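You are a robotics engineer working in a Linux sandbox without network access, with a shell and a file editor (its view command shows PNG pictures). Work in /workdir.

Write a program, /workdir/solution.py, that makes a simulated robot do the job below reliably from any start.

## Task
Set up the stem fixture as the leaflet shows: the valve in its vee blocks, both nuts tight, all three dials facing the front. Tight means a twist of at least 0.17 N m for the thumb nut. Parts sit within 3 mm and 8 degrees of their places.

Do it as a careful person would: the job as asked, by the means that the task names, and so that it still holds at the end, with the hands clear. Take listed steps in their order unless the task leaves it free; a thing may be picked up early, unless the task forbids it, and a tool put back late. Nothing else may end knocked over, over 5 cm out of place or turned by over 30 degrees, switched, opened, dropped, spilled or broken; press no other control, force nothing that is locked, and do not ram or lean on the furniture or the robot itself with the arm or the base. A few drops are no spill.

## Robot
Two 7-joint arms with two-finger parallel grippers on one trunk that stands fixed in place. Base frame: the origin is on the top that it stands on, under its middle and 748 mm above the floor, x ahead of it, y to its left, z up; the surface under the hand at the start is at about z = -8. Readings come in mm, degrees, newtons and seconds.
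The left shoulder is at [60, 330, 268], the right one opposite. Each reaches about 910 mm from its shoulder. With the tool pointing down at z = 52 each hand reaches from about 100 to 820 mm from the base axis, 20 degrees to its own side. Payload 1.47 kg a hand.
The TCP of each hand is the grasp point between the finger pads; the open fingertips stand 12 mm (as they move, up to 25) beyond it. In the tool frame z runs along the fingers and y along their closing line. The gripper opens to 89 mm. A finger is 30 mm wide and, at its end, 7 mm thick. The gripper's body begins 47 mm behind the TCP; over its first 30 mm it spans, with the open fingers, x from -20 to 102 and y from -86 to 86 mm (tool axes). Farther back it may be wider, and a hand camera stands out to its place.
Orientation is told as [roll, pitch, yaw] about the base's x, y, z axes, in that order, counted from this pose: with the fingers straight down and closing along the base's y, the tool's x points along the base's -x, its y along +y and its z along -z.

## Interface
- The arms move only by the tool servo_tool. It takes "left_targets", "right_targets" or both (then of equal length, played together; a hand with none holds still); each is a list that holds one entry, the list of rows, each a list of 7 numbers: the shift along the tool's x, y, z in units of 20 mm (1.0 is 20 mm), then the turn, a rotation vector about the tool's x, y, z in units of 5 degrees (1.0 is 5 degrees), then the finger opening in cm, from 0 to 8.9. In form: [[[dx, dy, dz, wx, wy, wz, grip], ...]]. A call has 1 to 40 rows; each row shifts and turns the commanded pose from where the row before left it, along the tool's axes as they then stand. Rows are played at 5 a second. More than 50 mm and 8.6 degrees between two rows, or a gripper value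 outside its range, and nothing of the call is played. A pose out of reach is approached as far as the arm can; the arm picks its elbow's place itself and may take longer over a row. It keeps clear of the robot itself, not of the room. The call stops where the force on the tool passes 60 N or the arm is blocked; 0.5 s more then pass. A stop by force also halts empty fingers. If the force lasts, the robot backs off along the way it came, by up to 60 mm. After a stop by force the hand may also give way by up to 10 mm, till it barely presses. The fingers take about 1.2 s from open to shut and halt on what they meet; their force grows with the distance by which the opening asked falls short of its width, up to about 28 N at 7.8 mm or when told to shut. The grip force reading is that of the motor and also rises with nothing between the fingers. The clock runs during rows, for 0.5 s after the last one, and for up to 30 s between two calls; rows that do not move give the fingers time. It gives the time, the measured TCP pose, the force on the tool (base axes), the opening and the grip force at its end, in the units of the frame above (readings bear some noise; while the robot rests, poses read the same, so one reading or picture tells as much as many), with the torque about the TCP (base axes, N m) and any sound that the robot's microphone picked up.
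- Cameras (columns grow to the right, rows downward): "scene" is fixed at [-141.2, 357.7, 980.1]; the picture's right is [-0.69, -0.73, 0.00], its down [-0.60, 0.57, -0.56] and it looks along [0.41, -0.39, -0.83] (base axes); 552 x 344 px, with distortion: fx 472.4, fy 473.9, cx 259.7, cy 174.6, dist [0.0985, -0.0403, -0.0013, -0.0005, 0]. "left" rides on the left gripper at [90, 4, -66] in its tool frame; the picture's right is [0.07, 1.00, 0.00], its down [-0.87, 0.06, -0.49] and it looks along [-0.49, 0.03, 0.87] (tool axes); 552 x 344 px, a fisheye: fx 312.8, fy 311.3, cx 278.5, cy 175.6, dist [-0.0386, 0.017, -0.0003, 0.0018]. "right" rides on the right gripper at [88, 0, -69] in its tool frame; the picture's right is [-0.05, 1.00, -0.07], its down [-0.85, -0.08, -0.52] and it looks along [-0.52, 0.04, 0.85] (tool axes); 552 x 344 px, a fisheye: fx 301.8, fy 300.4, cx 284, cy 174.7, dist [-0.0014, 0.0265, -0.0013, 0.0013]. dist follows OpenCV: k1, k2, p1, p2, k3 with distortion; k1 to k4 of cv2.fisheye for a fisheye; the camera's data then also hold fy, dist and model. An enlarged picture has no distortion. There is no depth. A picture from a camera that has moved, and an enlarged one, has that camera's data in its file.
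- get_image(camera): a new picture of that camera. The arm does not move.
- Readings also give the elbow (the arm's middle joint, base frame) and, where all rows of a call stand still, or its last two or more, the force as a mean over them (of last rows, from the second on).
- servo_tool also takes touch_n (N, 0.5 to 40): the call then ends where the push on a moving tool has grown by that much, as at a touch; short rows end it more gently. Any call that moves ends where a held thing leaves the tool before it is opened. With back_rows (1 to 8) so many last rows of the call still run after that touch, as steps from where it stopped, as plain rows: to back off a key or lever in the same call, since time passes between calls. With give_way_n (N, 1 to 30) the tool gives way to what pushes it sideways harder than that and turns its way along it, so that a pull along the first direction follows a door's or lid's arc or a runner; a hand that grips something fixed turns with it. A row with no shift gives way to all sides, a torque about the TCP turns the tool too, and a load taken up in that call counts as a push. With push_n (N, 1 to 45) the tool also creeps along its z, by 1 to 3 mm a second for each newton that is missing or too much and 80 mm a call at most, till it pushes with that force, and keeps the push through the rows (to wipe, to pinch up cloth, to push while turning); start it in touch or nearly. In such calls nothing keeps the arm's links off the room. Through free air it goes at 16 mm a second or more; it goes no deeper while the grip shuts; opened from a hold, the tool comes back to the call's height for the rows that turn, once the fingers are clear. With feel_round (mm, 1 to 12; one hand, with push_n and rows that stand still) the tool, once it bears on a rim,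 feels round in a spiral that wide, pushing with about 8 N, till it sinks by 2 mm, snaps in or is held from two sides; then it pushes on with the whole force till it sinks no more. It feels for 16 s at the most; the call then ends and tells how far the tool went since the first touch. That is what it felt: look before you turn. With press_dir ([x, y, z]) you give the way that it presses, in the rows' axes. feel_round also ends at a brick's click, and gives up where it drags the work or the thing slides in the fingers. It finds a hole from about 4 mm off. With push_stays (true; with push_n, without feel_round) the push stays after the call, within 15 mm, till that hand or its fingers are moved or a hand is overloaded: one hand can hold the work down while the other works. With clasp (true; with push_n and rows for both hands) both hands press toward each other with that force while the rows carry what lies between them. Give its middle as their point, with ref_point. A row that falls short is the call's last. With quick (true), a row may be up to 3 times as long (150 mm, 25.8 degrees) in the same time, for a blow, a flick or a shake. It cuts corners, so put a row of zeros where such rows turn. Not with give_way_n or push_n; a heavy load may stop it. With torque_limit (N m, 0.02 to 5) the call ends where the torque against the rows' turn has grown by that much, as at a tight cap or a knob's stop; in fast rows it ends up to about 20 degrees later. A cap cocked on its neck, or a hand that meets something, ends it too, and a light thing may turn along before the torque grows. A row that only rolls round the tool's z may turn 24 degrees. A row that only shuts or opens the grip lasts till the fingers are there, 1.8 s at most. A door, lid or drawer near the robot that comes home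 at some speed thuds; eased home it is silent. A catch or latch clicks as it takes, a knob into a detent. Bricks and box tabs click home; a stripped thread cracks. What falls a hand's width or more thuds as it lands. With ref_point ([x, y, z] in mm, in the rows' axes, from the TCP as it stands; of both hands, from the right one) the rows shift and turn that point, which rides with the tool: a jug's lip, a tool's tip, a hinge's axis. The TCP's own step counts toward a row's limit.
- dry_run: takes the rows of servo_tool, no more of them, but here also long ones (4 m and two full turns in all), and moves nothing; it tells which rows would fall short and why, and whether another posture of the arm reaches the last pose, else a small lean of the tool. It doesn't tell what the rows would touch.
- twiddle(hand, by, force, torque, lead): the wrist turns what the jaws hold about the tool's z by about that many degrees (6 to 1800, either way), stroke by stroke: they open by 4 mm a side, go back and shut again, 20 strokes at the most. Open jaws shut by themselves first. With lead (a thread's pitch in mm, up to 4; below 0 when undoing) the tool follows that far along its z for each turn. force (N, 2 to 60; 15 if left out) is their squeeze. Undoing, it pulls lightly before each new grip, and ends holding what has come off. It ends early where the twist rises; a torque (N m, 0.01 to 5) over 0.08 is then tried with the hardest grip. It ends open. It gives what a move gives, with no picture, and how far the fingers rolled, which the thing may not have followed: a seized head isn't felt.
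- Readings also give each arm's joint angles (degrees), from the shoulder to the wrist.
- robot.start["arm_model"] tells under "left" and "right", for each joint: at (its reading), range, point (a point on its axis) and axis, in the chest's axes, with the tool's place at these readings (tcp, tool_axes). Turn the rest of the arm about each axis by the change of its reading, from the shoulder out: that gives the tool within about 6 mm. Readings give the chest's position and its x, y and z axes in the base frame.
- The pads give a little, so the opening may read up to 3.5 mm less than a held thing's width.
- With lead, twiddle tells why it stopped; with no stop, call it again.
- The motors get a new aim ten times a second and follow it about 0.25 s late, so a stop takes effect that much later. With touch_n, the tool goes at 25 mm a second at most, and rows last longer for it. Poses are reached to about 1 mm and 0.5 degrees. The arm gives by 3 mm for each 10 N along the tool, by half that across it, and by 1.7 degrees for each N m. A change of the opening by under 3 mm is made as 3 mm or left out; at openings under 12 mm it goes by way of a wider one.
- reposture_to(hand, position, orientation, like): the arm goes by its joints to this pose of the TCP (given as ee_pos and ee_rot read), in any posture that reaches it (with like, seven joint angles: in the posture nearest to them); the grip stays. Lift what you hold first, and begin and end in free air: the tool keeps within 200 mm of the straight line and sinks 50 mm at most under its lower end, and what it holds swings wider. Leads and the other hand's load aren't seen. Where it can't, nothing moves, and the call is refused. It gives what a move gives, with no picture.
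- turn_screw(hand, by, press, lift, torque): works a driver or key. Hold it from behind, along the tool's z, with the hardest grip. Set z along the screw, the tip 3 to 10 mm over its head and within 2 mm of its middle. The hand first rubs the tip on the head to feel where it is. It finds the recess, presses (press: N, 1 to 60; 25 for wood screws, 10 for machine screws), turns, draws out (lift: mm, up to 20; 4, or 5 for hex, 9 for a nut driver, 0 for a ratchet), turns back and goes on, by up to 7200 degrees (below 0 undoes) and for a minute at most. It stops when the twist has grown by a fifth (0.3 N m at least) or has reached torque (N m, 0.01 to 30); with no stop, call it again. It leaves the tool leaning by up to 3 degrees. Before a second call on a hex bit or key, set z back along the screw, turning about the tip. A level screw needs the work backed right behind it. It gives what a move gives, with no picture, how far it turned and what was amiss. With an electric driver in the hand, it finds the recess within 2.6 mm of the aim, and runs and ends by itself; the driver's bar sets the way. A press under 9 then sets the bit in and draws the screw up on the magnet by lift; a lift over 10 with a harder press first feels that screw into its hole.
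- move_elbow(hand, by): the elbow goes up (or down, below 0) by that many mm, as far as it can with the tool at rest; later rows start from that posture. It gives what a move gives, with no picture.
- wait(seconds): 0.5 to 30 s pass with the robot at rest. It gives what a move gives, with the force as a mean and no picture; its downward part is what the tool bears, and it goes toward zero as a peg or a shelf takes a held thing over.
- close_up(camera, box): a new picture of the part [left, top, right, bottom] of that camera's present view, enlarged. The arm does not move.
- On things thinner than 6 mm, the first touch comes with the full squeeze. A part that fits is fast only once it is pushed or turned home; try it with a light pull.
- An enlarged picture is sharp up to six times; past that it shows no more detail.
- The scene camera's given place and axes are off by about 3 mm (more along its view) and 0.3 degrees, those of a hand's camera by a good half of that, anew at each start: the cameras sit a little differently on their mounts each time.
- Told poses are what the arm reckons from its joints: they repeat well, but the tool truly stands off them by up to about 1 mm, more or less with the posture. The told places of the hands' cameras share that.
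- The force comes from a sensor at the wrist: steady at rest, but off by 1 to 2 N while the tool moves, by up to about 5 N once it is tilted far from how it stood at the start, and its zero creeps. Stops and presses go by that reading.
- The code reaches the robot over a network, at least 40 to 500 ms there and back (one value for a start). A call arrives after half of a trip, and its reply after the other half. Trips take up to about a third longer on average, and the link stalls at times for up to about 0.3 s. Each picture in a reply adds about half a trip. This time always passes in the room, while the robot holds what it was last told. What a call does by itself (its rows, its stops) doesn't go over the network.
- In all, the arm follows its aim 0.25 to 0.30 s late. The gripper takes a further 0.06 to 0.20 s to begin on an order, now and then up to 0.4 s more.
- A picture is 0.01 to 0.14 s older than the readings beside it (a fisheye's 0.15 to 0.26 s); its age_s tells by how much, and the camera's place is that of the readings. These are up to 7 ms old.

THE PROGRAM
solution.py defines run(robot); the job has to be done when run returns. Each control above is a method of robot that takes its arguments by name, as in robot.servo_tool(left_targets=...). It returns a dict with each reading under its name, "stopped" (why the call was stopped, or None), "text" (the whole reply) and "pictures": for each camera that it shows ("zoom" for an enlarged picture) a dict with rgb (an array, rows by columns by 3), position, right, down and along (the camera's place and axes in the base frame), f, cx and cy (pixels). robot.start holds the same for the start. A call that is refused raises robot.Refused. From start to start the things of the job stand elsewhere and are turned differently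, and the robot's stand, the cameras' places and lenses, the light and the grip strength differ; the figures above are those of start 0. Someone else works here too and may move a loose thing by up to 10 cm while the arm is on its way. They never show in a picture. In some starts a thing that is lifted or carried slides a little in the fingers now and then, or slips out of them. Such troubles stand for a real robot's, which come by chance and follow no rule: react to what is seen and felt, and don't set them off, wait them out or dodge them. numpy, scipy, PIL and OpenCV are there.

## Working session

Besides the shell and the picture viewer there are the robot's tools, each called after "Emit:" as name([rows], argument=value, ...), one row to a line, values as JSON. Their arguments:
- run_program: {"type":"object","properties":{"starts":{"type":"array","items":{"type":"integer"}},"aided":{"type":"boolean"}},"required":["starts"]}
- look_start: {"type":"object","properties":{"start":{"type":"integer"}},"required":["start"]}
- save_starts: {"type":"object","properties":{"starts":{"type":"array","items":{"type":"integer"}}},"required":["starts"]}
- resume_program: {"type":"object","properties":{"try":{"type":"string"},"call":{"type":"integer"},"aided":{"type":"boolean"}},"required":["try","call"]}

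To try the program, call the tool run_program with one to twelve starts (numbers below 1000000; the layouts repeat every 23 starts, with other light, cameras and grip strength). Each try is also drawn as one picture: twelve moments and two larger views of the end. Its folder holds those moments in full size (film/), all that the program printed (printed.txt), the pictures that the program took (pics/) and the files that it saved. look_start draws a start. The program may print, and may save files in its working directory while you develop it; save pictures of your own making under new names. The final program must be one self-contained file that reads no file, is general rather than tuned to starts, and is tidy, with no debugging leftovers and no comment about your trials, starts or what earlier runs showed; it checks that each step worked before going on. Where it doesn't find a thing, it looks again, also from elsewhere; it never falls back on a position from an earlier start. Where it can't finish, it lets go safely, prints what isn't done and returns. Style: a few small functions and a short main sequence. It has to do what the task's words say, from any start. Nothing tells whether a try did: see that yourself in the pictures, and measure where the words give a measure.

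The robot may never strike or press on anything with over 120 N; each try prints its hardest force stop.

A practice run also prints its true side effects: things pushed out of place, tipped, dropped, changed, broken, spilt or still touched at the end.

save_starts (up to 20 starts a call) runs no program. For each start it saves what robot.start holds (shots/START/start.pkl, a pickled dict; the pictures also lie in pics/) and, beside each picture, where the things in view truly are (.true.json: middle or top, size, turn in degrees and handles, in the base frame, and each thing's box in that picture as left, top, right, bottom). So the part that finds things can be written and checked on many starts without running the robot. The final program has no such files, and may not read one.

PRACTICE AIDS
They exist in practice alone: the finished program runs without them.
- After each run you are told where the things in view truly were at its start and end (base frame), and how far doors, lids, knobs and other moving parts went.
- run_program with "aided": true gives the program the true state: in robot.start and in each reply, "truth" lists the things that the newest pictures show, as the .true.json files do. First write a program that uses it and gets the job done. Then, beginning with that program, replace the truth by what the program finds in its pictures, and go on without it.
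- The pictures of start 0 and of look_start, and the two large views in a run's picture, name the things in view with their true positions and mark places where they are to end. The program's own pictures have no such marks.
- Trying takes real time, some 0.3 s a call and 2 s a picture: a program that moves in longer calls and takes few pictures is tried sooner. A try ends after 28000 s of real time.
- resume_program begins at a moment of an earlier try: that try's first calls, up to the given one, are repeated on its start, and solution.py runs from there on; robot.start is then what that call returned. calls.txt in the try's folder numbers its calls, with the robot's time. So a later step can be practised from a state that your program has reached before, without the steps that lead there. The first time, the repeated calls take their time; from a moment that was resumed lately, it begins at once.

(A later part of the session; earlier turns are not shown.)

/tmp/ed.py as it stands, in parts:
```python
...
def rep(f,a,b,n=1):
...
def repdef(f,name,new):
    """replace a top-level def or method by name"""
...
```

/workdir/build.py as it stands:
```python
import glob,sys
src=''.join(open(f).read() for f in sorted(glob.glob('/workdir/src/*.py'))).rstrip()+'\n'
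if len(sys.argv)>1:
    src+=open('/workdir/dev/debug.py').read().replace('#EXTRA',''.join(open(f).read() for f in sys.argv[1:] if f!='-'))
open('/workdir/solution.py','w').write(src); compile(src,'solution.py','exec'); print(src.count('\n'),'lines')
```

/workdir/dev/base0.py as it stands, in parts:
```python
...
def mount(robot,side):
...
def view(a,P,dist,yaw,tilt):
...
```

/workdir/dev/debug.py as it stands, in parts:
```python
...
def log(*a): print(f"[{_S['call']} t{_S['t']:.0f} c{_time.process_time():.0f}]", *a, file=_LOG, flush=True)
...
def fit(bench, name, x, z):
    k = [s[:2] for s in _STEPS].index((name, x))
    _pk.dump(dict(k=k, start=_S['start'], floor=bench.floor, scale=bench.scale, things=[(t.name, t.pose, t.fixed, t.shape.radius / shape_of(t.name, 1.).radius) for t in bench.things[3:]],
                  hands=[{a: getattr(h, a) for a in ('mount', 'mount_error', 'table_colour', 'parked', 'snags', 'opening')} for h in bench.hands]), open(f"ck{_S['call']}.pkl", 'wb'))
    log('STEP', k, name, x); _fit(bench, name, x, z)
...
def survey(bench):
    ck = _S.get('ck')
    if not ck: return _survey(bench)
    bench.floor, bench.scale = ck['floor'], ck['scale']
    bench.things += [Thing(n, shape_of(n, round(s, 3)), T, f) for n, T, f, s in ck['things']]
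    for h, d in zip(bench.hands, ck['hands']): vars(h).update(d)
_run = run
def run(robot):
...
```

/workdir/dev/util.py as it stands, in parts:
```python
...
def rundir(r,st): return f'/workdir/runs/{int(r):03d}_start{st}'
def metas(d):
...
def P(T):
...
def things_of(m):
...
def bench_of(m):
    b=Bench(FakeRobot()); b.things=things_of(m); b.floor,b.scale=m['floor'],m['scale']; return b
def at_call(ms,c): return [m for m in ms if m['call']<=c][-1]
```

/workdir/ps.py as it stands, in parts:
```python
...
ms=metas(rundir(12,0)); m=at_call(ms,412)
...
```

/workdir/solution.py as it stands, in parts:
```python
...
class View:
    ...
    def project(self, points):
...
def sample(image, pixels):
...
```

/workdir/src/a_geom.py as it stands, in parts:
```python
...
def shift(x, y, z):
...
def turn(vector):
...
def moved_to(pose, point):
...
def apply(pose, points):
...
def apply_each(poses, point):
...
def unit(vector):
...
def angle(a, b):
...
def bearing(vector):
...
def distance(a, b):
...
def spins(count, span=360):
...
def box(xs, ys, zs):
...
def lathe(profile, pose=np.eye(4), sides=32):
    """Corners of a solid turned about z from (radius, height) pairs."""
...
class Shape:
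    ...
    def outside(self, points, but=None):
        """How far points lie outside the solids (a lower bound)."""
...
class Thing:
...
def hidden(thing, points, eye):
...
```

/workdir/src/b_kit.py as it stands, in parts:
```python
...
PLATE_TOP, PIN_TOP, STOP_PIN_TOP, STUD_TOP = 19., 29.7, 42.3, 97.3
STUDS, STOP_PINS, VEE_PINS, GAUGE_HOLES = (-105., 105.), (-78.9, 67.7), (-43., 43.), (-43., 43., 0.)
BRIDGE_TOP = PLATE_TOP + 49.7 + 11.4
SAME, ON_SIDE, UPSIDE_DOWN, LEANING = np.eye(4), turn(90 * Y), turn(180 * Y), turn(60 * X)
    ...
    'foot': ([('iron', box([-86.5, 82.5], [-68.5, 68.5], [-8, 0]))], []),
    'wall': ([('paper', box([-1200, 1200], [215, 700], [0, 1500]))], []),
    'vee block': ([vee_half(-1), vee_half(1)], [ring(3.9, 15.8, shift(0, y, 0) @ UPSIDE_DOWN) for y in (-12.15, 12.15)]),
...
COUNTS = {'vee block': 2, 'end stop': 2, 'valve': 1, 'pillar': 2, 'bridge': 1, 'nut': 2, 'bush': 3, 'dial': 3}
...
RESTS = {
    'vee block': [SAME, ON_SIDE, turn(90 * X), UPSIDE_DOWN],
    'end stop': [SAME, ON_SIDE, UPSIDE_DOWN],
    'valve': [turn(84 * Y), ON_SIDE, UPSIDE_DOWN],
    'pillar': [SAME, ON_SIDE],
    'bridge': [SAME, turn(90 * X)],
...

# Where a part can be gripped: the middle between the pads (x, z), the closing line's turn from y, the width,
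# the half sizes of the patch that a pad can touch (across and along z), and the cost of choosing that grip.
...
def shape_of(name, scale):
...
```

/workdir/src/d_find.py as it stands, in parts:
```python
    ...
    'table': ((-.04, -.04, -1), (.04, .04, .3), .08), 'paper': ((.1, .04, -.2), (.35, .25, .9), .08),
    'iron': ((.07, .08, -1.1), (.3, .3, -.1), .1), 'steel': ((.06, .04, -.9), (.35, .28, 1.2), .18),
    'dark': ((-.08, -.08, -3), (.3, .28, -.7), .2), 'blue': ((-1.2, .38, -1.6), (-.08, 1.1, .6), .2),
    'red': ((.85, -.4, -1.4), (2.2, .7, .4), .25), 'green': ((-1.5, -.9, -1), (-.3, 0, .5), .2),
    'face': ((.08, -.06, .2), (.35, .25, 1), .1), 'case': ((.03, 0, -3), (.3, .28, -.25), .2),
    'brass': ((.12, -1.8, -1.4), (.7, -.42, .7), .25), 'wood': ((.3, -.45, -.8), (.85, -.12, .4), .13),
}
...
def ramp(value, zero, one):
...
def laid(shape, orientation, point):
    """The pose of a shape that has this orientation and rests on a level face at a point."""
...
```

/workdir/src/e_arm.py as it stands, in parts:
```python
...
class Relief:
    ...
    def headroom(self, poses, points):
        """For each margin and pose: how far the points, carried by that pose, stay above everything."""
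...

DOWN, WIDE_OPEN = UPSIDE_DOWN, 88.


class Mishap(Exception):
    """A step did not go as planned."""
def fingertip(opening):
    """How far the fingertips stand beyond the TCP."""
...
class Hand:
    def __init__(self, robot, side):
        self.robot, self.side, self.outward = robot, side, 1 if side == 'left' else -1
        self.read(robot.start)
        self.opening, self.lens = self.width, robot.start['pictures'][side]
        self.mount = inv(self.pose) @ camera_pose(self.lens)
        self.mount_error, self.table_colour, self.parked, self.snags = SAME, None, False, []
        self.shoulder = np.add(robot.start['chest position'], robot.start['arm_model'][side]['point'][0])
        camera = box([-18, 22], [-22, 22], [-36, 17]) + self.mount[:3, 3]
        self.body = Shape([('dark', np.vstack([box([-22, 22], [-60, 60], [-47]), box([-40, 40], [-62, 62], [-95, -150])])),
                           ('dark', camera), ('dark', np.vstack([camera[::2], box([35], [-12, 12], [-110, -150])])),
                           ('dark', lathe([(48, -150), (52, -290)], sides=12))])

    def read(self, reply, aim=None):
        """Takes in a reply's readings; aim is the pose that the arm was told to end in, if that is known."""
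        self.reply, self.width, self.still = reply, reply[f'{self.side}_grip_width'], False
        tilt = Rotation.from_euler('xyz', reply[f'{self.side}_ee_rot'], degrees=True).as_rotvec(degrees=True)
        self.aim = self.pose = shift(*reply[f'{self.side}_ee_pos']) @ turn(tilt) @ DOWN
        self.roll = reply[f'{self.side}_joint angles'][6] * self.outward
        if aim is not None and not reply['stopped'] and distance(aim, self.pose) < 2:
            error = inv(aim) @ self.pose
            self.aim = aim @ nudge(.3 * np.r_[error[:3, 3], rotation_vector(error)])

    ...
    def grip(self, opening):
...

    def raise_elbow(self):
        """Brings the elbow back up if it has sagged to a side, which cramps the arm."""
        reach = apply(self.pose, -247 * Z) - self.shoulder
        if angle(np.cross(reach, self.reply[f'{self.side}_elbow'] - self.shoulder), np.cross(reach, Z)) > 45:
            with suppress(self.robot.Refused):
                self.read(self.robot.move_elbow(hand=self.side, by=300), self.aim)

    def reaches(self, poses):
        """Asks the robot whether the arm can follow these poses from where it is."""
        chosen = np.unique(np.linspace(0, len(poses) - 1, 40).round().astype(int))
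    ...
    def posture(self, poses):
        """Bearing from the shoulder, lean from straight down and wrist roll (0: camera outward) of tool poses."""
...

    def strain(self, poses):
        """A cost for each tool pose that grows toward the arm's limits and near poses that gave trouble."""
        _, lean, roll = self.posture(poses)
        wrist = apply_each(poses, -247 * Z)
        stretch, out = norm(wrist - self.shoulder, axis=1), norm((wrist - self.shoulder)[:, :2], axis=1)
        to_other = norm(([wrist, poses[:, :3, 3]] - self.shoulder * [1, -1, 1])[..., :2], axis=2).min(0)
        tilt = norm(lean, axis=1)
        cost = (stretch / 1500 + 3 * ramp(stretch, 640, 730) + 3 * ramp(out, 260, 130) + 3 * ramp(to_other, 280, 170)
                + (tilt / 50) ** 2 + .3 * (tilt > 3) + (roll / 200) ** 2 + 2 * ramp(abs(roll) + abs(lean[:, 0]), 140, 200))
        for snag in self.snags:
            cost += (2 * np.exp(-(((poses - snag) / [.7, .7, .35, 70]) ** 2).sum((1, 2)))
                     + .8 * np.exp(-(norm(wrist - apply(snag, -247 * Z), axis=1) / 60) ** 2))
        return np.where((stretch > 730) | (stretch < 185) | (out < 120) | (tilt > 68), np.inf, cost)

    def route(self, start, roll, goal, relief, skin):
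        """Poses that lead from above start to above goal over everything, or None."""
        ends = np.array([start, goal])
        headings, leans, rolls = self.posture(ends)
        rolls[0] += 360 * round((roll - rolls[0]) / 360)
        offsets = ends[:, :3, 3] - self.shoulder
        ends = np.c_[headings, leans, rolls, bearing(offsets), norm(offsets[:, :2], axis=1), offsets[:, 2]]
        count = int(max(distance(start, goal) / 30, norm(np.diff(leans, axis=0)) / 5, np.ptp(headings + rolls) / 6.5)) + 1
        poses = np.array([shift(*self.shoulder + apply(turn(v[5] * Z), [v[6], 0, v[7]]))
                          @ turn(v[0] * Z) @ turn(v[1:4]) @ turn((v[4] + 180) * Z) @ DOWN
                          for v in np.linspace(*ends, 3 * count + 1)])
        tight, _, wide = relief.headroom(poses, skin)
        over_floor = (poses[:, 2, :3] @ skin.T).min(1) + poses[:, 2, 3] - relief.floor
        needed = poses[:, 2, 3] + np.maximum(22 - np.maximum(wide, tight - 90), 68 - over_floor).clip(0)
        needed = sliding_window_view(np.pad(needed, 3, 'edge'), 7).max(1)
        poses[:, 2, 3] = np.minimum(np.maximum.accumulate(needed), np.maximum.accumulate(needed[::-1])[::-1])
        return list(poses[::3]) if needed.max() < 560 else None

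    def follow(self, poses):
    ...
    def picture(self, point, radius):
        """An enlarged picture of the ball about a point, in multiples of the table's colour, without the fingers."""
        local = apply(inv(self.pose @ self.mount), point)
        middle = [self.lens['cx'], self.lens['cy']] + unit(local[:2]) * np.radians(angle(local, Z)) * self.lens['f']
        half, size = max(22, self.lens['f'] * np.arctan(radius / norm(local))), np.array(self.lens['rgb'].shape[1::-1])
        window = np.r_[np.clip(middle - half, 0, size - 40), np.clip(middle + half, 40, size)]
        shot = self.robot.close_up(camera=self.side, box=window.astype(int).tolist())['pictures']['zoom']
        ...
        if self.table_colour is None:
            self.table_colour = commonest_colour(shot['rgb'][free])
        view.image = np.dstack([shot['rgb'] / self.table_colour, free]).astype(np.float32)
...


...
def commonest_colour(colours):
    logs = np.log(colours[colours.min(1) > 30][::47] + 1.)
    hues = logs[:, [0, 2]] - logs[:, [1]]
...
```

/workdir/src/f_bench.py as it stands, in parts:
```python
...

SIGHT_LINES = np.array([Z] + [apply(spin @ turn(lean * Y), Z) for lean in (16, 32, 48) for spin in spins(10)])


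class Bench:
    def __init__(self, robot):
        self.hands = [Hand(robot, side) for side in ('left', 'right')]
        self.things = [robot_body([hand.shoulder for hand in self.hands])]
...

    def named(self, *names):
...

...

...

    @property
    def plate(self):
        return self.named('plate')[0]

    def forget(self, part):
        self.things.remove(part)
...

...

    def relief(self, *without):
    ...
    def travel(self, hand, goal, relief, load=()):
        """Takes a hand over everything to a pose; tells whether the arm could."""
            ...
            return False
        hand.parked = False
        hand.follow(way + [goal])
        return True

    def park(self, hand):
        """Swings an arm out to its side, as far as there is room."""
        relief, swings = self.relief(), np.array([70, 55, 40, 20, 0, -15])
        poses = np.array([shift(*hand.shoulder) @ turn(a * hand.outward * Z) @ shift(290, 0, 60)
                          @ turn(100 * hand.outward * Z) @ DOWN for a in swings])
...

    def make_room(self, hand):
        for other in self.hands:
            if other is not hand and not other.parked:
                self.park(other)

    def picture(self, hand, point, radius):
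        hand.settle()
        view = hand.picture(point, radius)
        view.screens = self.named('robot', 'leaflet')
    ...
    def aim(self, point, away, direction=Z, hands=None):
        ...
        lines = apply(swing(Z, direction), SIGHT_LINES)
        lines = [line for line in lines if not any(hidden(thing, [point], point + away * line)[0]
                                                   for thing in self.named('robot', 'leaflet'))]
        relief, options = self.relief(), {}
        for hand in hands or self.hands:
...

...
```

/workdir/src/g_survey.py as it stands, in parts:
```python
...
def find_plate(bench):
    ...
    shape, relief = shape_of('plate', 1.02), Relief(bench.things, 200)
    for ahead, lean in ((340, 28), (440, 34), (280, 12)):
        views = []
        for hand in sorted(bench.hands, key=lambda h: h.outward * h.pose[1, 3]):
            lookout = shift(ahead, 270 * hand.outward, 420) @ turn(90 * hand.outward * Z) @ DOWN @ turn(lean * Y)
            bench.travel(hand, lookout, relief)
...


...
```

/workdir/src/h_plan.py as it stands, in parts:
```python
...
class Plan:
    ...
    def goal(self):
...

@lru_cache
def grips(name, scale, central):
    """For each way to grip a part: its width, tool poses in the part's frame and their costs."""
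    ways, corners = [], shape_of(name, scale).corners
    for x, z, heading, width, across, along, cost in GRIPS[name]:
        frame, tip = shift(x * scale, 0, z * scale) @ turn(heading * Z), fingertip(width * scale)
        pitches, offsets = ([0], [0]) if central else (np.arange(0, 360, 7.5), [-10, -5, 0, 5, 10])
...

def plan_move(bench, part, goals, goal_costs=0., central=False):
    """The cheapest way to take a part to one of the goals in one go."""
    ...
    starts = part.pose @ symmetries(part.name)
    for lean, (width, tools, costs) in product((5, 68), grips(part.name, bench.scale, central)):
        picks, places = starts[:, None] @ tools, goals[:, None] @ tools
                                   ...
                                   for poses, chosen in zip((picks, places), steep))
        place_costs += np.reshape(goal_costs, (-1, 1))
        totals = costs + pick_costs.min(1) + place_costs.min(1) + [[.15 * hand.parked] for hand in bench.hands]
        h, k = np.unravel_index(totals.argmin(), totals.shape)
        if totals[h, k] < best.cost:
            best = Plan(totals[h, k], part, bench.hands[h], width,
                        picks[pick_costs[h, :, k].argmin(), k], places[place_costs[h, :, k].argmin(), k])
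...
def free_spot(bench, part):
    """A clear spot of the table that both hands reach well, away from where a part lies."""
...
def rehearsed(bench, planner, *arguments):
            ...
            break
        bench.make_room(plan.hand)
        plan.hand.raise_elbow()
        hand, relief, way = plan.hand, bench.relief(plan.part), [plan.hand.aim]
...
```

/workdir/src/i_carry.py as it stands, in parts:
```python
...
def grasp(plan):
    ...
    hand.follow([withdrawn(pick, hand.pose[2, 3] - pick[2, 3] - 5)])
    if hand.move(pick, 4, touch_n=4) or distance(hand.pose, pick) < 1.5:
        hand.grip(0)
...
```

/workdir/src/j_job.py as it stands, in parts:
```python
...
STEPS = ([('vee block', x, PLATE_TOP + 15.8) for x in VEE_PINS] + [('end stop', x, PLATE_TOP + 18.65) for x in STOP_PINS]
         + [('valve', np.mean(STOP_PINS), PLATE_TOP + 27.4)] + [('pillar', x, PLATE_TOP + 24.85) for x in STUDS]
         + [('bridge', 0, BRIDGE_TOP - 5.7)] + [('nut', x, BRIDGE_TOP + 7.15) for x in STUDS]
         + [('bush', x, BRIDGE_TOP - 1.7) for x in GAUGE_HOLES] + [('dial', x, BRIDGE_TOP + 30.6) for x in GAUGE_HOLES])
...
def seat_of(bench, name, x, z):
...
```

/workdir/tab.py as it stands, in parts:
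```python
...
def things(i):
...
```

View /workdir/pics/v.png

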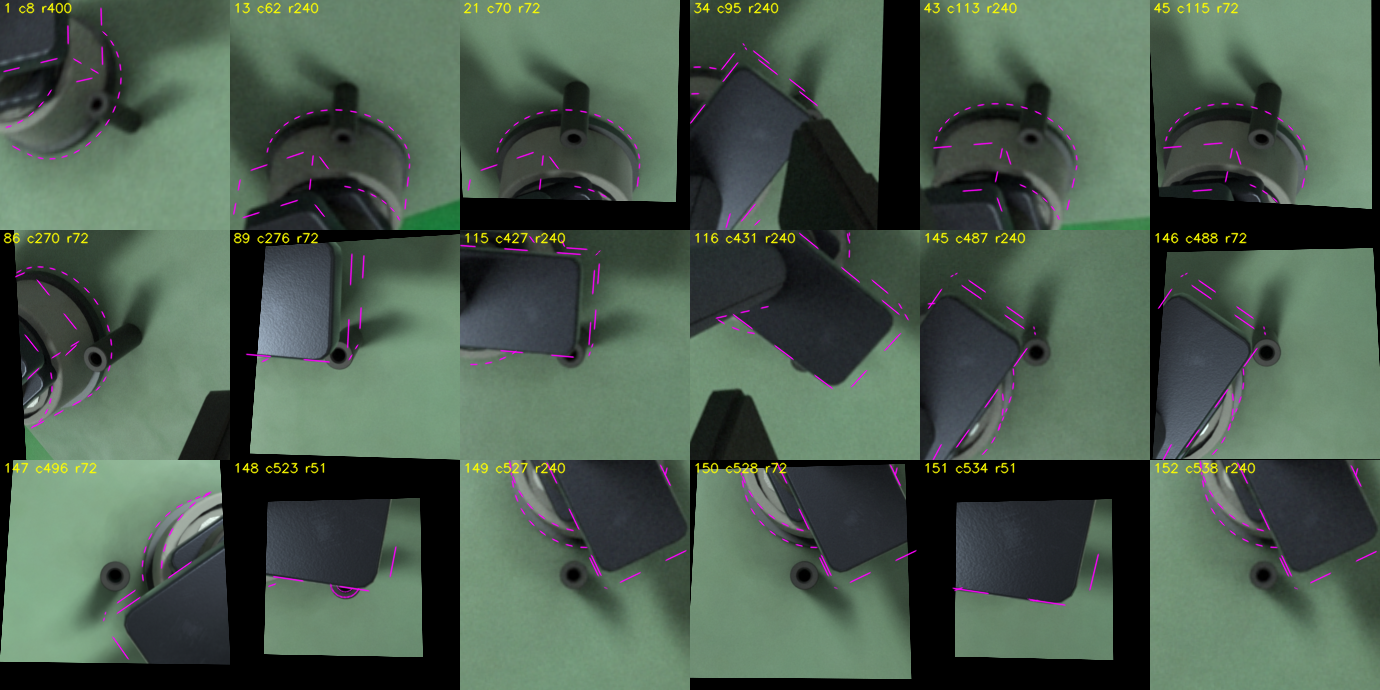

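```bash
cd /workdir && cp -r src /tmp/src_018 && cat > t1.py <<'E'
exec(open('dev/ed.py').read())
# tones
rep('src/d_find.py',"'iron': ((.07, .08, -1.1), (.3, .3, -.1), .1)","'iron': ((.07, .06, -1.1), (.3, .3, .05), .1)")
rep('src/d_find.py',"'wood': ((.3, -.45, -.8), (.85, -.12, .4), .13)","'wood': ((.3, -.45, -.9), (.85, 0, .5), .13)")
rep('src/d_find.py',"'red': ((.85, -.4, -1.4)","'red': ((.8, -.6, -1.4)")
rep('src/d_find.py',"'blue': ((-1.2, .38, -1.6)","'blue': ((-1.2, .33, -1.7)")
# grips
s=open('src/b_kit.py').read(); i=s.index('# Where a part can be gripped'); j=s.index('@lru_cache\ndef shape_of')
s=s[:i]+'''# Where a part can be gripped: a frame between the pads with its y along the closing line, the width,
# the half sizes of the patch that a pad can touch (along the frame's x and z), and the cost of choosing that grip.
ACROSS, ENDWISE = turn(90 * Z), turn(90 * X)
GRIPS = {
    'vee block': [(ACROSS, 18.8, 15, 15, 0), (SAME, 39.2, 9, 15, .1), (ENDWISE, 31.6, 9, 15, 3)],
    'end stop': [(SAME, 18.9, 0, 18, 0), (ENDWISE, 37.3, 6, 6, 3)],
    'valve': [(shift(0, 0, z), 7, 0, 13, abs(z - 6) / 40) for z in (-6, 6, 16, 28)],
    'pillar': [(SAME, 18.4, 0, 24, 0), (ENDWISE, 49.7, 6, 6, 3)],
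    'bridge': [(shift(x, 0, 0), 29.6, 15, 5.5, abs(x) / 30) for x in (-44, -22, 0, 22, 44)],
    'nut': [(shift(0, 0, 2.6), 23.6, 0, 4.5, 0), (ENDWISE, 14.3, 6, 6, 3)],
    'bush': [(shift(0, 0, 5.5), 20.4, 0, 3.8, 0), (shift(0, 0, -3.9), 12.7, 0, 5.5, .3), (ENDWISE, 19, 5, 5, 3)],
    'dial': [(SAME, 17.8, 11, 15, 0)]
            + [(turn(skew * Y) @ ACROSS, 37.5, 8.8, 0, .2 + abs(skew) / 40) for skew in (0, -30, 30)]
            + [(shift(0, 0, -40) @ spin, 7.4, 0, 3, 4) for spin in spins(6, 180)],
}


'''+s[j:]
open('src/b_kit.py','w').write(s)
rep('src/b_kit.py',"[215, 700]","[255, 700]")
rep('src/h_plan.py',"""    for x, z, heading, width, across, along, cost in GRIPS[name]:
        frame, tip = shift(x * scale, 0, z * scale) @ turn(heading * Z), fingertip(width * scale)""","""    for frame, width, across, along, cost in GRIPS[name]:
        frame, tip = moved_to(frame, frame[:3, 3] * scale), fingertip(width * scale)""")
rep('src/h_plan.py',"product((5, 68), grips(","product((5,) if central else (5, 68), grips(")
rep('src/h_plan.py',"""        place_costs += np.reshape(goal_costs, (-1, 1))
""","""        place_costs += np.reshape(goal_costs, (-1, 1))
        for hand, own in zip(bench.hands, pick_costs):
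            eyes = apply_each(picks[np.isfinite(own)], hand.mount[:3, 3]) + 70 * Z
            own[np.isfinite(own)] += 3 * bench.screened(part.middle, eyes)
""")
rep('src/b_kit.py',"(-43., 43.), (-43., 43., 0.)","(-43., 43.), (0., -43., 43.)")
rep('src/i_carry.py',"distance(hand.pose, pick) < 1.5","distance(hand.pose, pick) < 2.5")
# table colour
rep('src/e_arm.py',"commonest_colour(shot['rgb'][free])","commonest_colour(sample(shot['rgb'], view.project(NEAR_TABLE)))")
rep('src/e_arm.py',"""    logs = np.log(colours[colours.min(1) > 30][::47] + 1.)""","""    logs = np.log(colours[colours.min(1) > 30] + 1.)""")
rep('src/e_arm.py',"DOWN, WIDE_OPEN = UPSIDE_DOWN, 88.\n","DOWN, WIDE_OPEN = UPSIDE_DOWN, 88.\nUPPER_ARM, FOREARM, WRIST = 298., 351., -247 * Z\nNEAR_TABLE = box(range(100, 400, 6), range(-380, 381, 6), [0])\n")
rep('src/e_arm.py',"""        self.mount_error, self.table_colour, self.parked, self.snags = SAME, None, False, []
""","""        self.mount_error, self.table_colour, self.snags, self.obstacles = SAME, None, [], []
        self.berth, self.parked, self.cramped = self.pose, False, True
""")
repdef('src/e_arm.py','raise_elbow','''
    def raise_elbow(self):
        """Brings the elbow back up if it has sagged far to a side or, near a wall, at all outward."""
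        reach = apply(self.pose, WRIST) - self.shoulder
        normal = np.cross(reach, self.reply[f'{self.side}_elbow'] - self.shoulder)
        if angle(normal, np.cross(reach, Z)) > (5 if self.cramped and normal[2] * self.outward > 0 else 45):
            with suppress(self.robot.Refused):
                self.read(self.robot.move_elbow(hand=self.side, by=300), self.aim)
''')
rep('src/e_arm.py',"""    def strain(self, poses):
        \"\"\"A cost for each tool pose that grows toward the arm's limits and near poses that gave trouble.\"\"\"
        _, lean, roll = self.posture(poses)
        wrist = apply_each(poses, -247 * Z)
""","""    def elbow_room(self, wrists):
        \"\"\"How far the forearm, which bows outward, stays from the obstacles if the elbow is up.\"\"\"
        reach = wrists - self.shoulder
        aside = unit(np.cross(Z, reach))
        reach -= 76 * np.cross(aside, Z)
        length = norm(reach, axis=1, keepdims=True)
        along = np.clip((length ** 2 + UPPER_ARM ** 2 - FOREARM ** 2) / (2 * length), -UPPER_ARM, UPPER_ARM)
        elbow = unit(reach) * along + np.cross(unit(reach), aside) * np.sqrt(UPPER_ARM ** 2 - along ** 2)
        points = [wrists] + [self.shoulder + elbow + t * (reach - elbow) + 65 * self.outward * aside for t in (0, .5, 1)]
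        gaps = [thing.shape.outside(apply(inv(thing.pose), p)) for thing in self.obstacles for p in points]
        return np.min(gaps, 0) if gaps else np.inf

    def strain(self, poses):
        \"\"\"A cost for each tool pose that grows toward the arm's limits and near poses that gave trouble.\"\"\"
        _, lean, roll = self.posture(poses)
        wrist = apply_each(poses, WRIST)
""")
rep('src/e_arm.py',"""        tilt = norm(lean, axis=1)
""","""        tilt, room = norm(lean, axis=1), self.elbow_room(wrist)
""")
rep('src/e_arm.py',"""2 * ramp(abs(roll) + abs(lean[:, 0]), 140, 200))""","""2 * ramp(abs(roll) + abs(lean[:, 0]), 140, 200)
                + 3 * ramp(room, 90, 50))""")
rep('src/e_arm.py',"(out < 120) | (tilt > 68), np.inf","(out < 120) | (tilt > 68) | (room < 50), np.inf")
rep('src/e_arm.py',"needed.max() < 560","needed.max() < max(560, ends[:, 7].max() + self.shoulder[2] + 1)")
rep('src/f_bench.py',"""        hand.parked = False
        hand.follow(way + [goal])
        return True
""","""        hand.parked = False
        while hand.cramped and len(way) > 5:
            hand.follow(way[:5])
            hand.raise_elbow()
            del way[:5]
        hand.follow(way + [goal])
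        return True
""")
repdef('src/f_bench.py','park','''
    def share_room(self):
        """Gives each arm a berth to wait in, out at its side or else high up, and the things to keep its links off."""
        wall = self.named('wall')[0]
        for hand, other in zip(self.hands, self.hands[::-1]):
            berths = np.array([shift(*hand.shoulder) @ turn(swung * hand.outward * Z) @ shift(out, 0, up)
                               @ turn(100 * hand.outward * Z) @ DOWN for swung, out, up in BERTHS])
            clear = self.relief().headroom(berths, lathe([(100, -30), (170, 0)]))[0] > 0
            hand.berth = berths[clear.argmax() if clear.any() else -1]
            hand.cramped = wall.shape.outside(apply(inv(wall.pose), [hand.shoulder]))[0] < 400
            other.obstacles = self.named('wall', 'leaflet') + [Thing('hand', shape_of('hand', 1.), hand.berth)]

    def park(self, hand):
        if not hand.parked and not self.travel(hand, hand.berth, self.relief()):
            raise Mishap(f'the {hand.side} arm cannot get out of the way')
        hand.parked = True
''')
repdef('src/f_bench.py','make_room','''
    def make_room(self, hand):
        self.park(self.hands[hand is self.hands[0]])

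    def screened(self, point, eyes):
        """For each eye: whether the robot or the leaflet hides a point from it."""
        return np.any([hidden(thing, eyes, point) for thing in self.named('robot', 'leaflet')], 0)
''')
rep('src/f_bench.py',"""        lines = [line for line in lines if not any(hidden(thing, [point], point + away * line)[0]
                                                   for thing in self.named('robot', 'leaflet'))]
""","""        lines = list(lines[~self.screened(point, point + away * lines)])
""")
rep('src/f_bench.py',"""

class Bench:""","""
BERTHS = [(swung, 290, 60) for swung in (70, 55)] + [(swung, 230, 340) for swung in (40, 20, 0, -15, -30)]


class Bench:""")
rep('src/f_bench.py',"spins(10)])\n\nBERTHS","spins(10)])\nBERTHS")
rep('src/b_kit.py',"""    'wall': (""","""    'hand': ([('dark', lathe([(100, 25), (100, -330)], sides=12))], []),
    'wall': (""")
E
python3 t1.py && grep -n "large leaflet" -B8 -A10 src/g_survey.py | head -40; cat ps.py; cat > t2.py <<'E'
exec(open('dev/util.py').read())
for d in sorted(glob.glob('runs/016_*')+glob.glob('runs/018_*'),key=lambda d:int(d.split('start')[1])):
    try: ms=metas(d); th={t.name:t for t in things_of(ms[-1])}
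    except Exception: continue
    if 'wall' not in th: continue
    w=th['wall']; print(d[14:],P(th['plate'].pose),P(th['leaflet'].pose),np.round(w.shape.outside(apply(inv(w.pose),[[60,330,268],[60,-330,268]]))),'%.0f'%(inv(th['leaflet'].pose)@w.pose)[1,3],'%.0f'%bearing((inv(th['leaflet'].pose)@w.pose)[:,0]))
E
python3 t2.py
```

```text
21-
22-
23-def find_leaflet(bench, views):
24-    """Notes the leaflet beside the plate, and the wall behind it, as things to keep clear of."""
25-    frames = np.vstack([bench.plate.pose @ side @ turn(-24 * Z) @ spins(65, 48.75) for side in spins(2)])
26-    _, length, pose = paper_edge(frames, views)
27-    if length < 120:
28-        raise Mishap('the leaflet is not to be seen')
29:    leaflet = Thing('large leaflet', shape_of('leaflet', max(1.3, 2.4 - length / 400)), pose, True)
30-    bench.things += [leaflet, Thing('wall', shape_of('wall', 1.), pose, True)]
31-    for x in (-200, 200):
32-        with suppress(Mishap):
33-            views = views + [bench.look(apply(pose, [x, 0, 0]), 240, 480, unit(Z - .4 * pose[:3, 1]))]
34-    _, length, leaflet.pose = paper_edge(frames, views)
35-    leaflet.name, leaflet.shape = 'leaflet', shape_of('leaflet', max(length, 800 - length) / 400)
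36-
37-
38-def pictures_round_plate(bench, hand):
39-    """Pictures from low over the plate, with the hand turned another way for each."""
# offline: sequences of lay-asides for each rest of each part
exec(open('/workdir/dev/util.py').read())
ms=metas(rundir(12,0)); m=at_call(ms,412)
for name,x,z in [STEPS[k] for k in (0,2,4,5,7,8,12,13,15)]:
    if len(sys.argv)>1 and name not in sys.argv[1:]: continue
    for r,rest in enumerate(RESTS[name]):
      for a in (20,200):
        b=bench_of(m); b.things=[t for t in b.things if t.name not in COUNTS]; k=STEPS.index((name,x,z))
        sf=lambda n,x,z: b.plate.pose@shift(x*b.scale,0,z*b.scale)@turn(-90*Y*(n=='valve'))
        b.things+=[Thing(s[0],shape_of(s[0],b.scale),sf(*s),True) for s in STEPS[:k]]
        sh=shape_of(name,b.scale); p=Thing(name,sh,laid(sh,turn(a*Z)@rest,np.array([430,220,b.floor]))); b.things.append(p)
        seat=sf(name,x,z)@shift(0,0,THREAD*(name=='nut')); goals=seat@(spins(24) if name=='dial' else symmetries(name)); costs=(name=='dial')*2*np.sqrt(angle(goals[:,:3,0],seat[:3,0])/180)
        o=[];t=time.process_time()
        d=lambda pl:'%.1f(w%.0f %.0f>%.0f z%.0f)'%(pl.cost,pl.width,angle(pl.pick[:3,2],-Z),angle(pl.place[:3,2],-Z),angle(pl.goal[:3,2],Z)) if pl.hand else 'inf'
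        for i in range(4):
            pl=plan_move(b,p,goals,costs)
            if pl.hand and not better_laid_aside(b,p,goals,costs): o.append('direct '+d(pl)); break
            pl=plan_aside(b,p); o.append('aside '+d(pl))
            if not pl.hand: break
            p.pose=laid(sh,pl.goal,np.r_[apply(pl.goal,sh.middle)[:2],b.floor])
        print(name,x,r,a,' | '.join(o),'cpu %.1f'%(time.process_time()-t))
        if name in ROUND and abs(rest[2,2])>.99: break
2 (312.4 -106.7 -2.2|x-91 z0/-72) (529.9 -88.7 6.5|x-90 z0/-74) [728. 723.] 0 -0
3 (313.4 29.7 -1.1|x-92 z0/-65) (609.1 -39.6 -2.6|x-83 z0/-68) [757. 834.] 0 -0
4 (307.5 -84.2 -9.8|x-86 z0/-47) (542.2 -118.5 -2.2|x-90 z0/-58) [735. 738.] 0 0
5 (329.0 183.8 -6.4|x-96 z0/-59) (566.0 251.2 -5.9|x-95 z0/-53) [766. 704.] -0 0
6 (299.8 -41.3 -9.0|x-86 z0/-101) (532.5 -43.5 -10.5|x-84 z0/-112) [688. 754.] -0 0
7 (300.8 -190.7 -4.1|x-91 z0/-32) (495.4 -195.5 -1.6|x-89 z0/-17) [685. 692.] 0 0
8 (283.0 -166.2 -4.9|x-95 z0/-110) (485.6 -238.8 2.8|x-91 z0/-99) [694. 678.] -0 0
10 (294.0 -118.9 -6.5|x-89 z0/-45) (525.3 -20.2 -2.8|x-90 z0/-61) [721. 720.] 0 -0
12 (310.8 -223.7 -6.9|x-95 z0/144) (507.1 -325.6 -8.8|x-94 z0/144) [748. 701.] 0 0
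13 (314.3 204.4 -7.0|x-94 z0/30) (556.4 186.5 -3.6|x-97 z0/30) [764. 695.] 0 1
14 (309.8 242.8 -3.8|x-87 z0/25) (536.3 267.4 -12.7|x-85 z0/25) [724. 781.] 0 -0
15 (288.9 140.9 -9.7|x-92 z0/3) (515.9 107.0 -10.0|x-91 z0/3) [715. 702.] -0 -0
16 (302.2 209.3 -4.8|x-91 z0/101) (523.5 317.3 -6.2|x-90 z0/101) [719. 715.] 0 0
17 (314.0 48.3 -5.3|x-86 z0/83) (534.7 60.6 -10.3|x-88 z0/83) [722. 740.] -0 -0
18 (308.4 -164.5 -4.5|x-91 z0/-53) (538.4 -25.7 -7.9|x-90 z0/-53) [735. 732.] 0 0
19 (301.3 152.1 -1.4|x-130 z0/-47) (472.5 10.3 1.1|x-129 z0/-47) [777. 359.] 0 0
20 (332.2 204.7 -10.2|x-92 z0/31) (573.0 169.9 -8.2|x-91 z0/31) [773. 749.] -1 -1
21 (324.8 -103.5 -4.9|x-93 z0/-88) (561.8 -183.9 -0.1|x-89 z0/-88) [754. 756.] -1 -1
22 (316.6 -171.7 -7.0|x-87 z0/147) (538.5 -56.7 -17.1|x-90 z0/147) [734. 738.] 3 1
```

```bash
cd /workdir && cat > t1.py <<'E'
exec(open('dev/ed.py').read())
rep('src/e_arm.py',"""        self.berth, self.parked, self.cramped = self.pose, False, True
""","""        self.berth, self.cramped = self.pose, True
""")
rep('src/e_arm.py',"""    def read(self, reply, aim=None):""","""    @property
    def parked(self):
        return distance(self.pose, self.berth) < 10

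    def read(self, reply, aim=None):""")
rep('src/f_bench.py',"        hand.parked = False\n","")
rep('src/f_bench.py',"        hand.parked = True\n","")
rep('src/g_survey.py',"""pose, True)]
    for x in (-200, 200):""","""pose, True)]
    bench.share_room()
    for x in (-200, 200):""")
rep('src/g_survey.py',"""800 - length) / 400)
""","""800 - length) / 400)
    bench.named('wall')[0].pose = leaflet.pose
    bench.share_room()
""")
rep('src/g_survey.py',"((340, 28), (440, 34), (280, 12))","((380, 16), (480, 24), (320, 5))")
rep('src/g_survey.py',"270 * hand.outward, 420","210 * hand.outward, 420")
rep('dev/debug.py',"'parked', 'snags'","'snags'")
rep('dev/debug.py',"vars(h).update(d)\n","vars(h).update({k: v for k, v in d.items() if k != 'parked'})\n    bench.share_room()\n")
rep('dev/util.py',"m['floor'],m['scale']; return b","m['floor'],m['scale']; b.named('wall') and b.share_room(); return b")
E
python3 t1.py; cat > t3.py <<'E'
exec(open('/workdir/dev/util.py').read())
for r,s in ((18,12),(18,14),(18,19),(16,8)):
  ms=metas(rundir(r,s)); m=ms[-1]
  for k in (13,14,15):
    name,x,z=STEPS[k]; o=[];t=time.process_time()
    for ri in (0,2,3):
        rest=RESTS[name][ri]
        b=bench_of(m); b.things=[t for t in b.things if t.name not in COUNTS]
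        b.things+=[Thing(q[0],shape_of(q[0],b.scale),seat_of(b,*q),True) for q in STEPS[:k]]
        sh=shape_of(name,b.scale); p=Thing(name,sh,laid(sh,turn(20*Z)@rest,np.array([900,0,b.floor]))); p.pose=laid(sh,turn(20*Z)@rest,free_spot(b,p)); b.things.append(p)
        seat=seat_of(b,name,x,z); goals=seat@spins(24); costs=2*np.sqrt(angle(goals[:,:3,0],seat[:3,0])/180)
        pl=plan_move(b,p,goals,costs)
        o.append('%.1f(%s w%.0f %.0f>%.0f f%.0f)'%(pl.cost,pl.hand.side[0],pl.width,angle(pl.pick[:3,2],-Z),angle(pl.place[:3,2],-Z),angle(pl.goal[:3,0],seat[:3,0])) if pl.hand else 'inf')
    print(s,x,*o,'cpu %.1f'%(time.process_time()-t),[P(h.berth) for h in b.hands] if k==13 else '')
E
python3 t3.py
```

```text
12 0.0 4.2(r w18 38>38 f0) 5.9(r w37 23>68 f30) 7.9(l w37 30>64 f75) cpu 3.1 ['(159.3 602.4 328.0|x-10 z180/170)', '(159.3 -602.6 328.0|x10 z180/-170)']
12 -43.0 4.1(r w18 23>53 f0) 6.1(l w37 30>60 f135) 8.0(l w37 30>64 f45) cpu 2.2 
12 43.0 5.2(r w18 45>30 f0) 6.4(r w37 23>67 f90) 10.1(r w37 30>64 f15) cpu 2.1 
14 0.0 3.7(l w18 23>53 f30) 4.9(l w38 23>67 f45) 5.3(r w38 38>53 f45) cpu 2.6 ['(159.3 602.4 328.0|x-10 z180/170)', '(159.3 -602.6 328.0|x10 z180/-170)']
14 -43.0 3.1(l w18 23>53 f0) 5.3(l w38 23>68 f75) 6.3(r w38 30>60 f90) cpu 2.0 
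14 43.0 5.1(l w18 23>52 f180) 5.1(l w38 23>67 f60) 5.3(r w38 38>53 f60) cpu 1.9 
19 0.0 4.9(l w19 38>37 f0) 5.0(l w39 38>52 f60) 7.3(l w39 38>58 f30) cpu 2.9 ['(159.3 602.4 328.0|x-10 z180/170)', '(290.1 -330.1 608.0|x80 z180/-100)']
19 -43.0 4.4(l w19 15>60 f0) 5.0(l w39 38>52 f60) 8.5(l w39 30>64 f15) cpu 2.0 
19 43.0 6.4(l w19 23>53 f165) 5.0(l w39 38>52 f60) 7.9(l w39 38>58 f45) cpu 2.2 
8 0.0 4.5(l w18 23>52 f45) 5.8(r w39 23>67 f30) 5.4(l w39 30>60 f60) cpu 2.8 ['(159.3 602.4 328.0|x-10 z180/170)', '(159.3 -602.6 328.0|x10 z180/-170)']
8 -43.0 4.1(r w18 15>60 f0) 5.9(l w39 30>60 f135) 5.4(l w39 23>67 f75) cpu 2.1 
8 43.0 6.1(r w18 15>60 f165) 6.4(r w39 23>68 f105) 6.3(r w39 38>53 f75) cpu 2.2 
```

```bash
cd /workdir && rm -f STOP && python3 build.py dev/x_trace.py && df -h . | tail -1
```

```text
1812 lines
/dev/vda        252G  3.8G   78G   5% /
```

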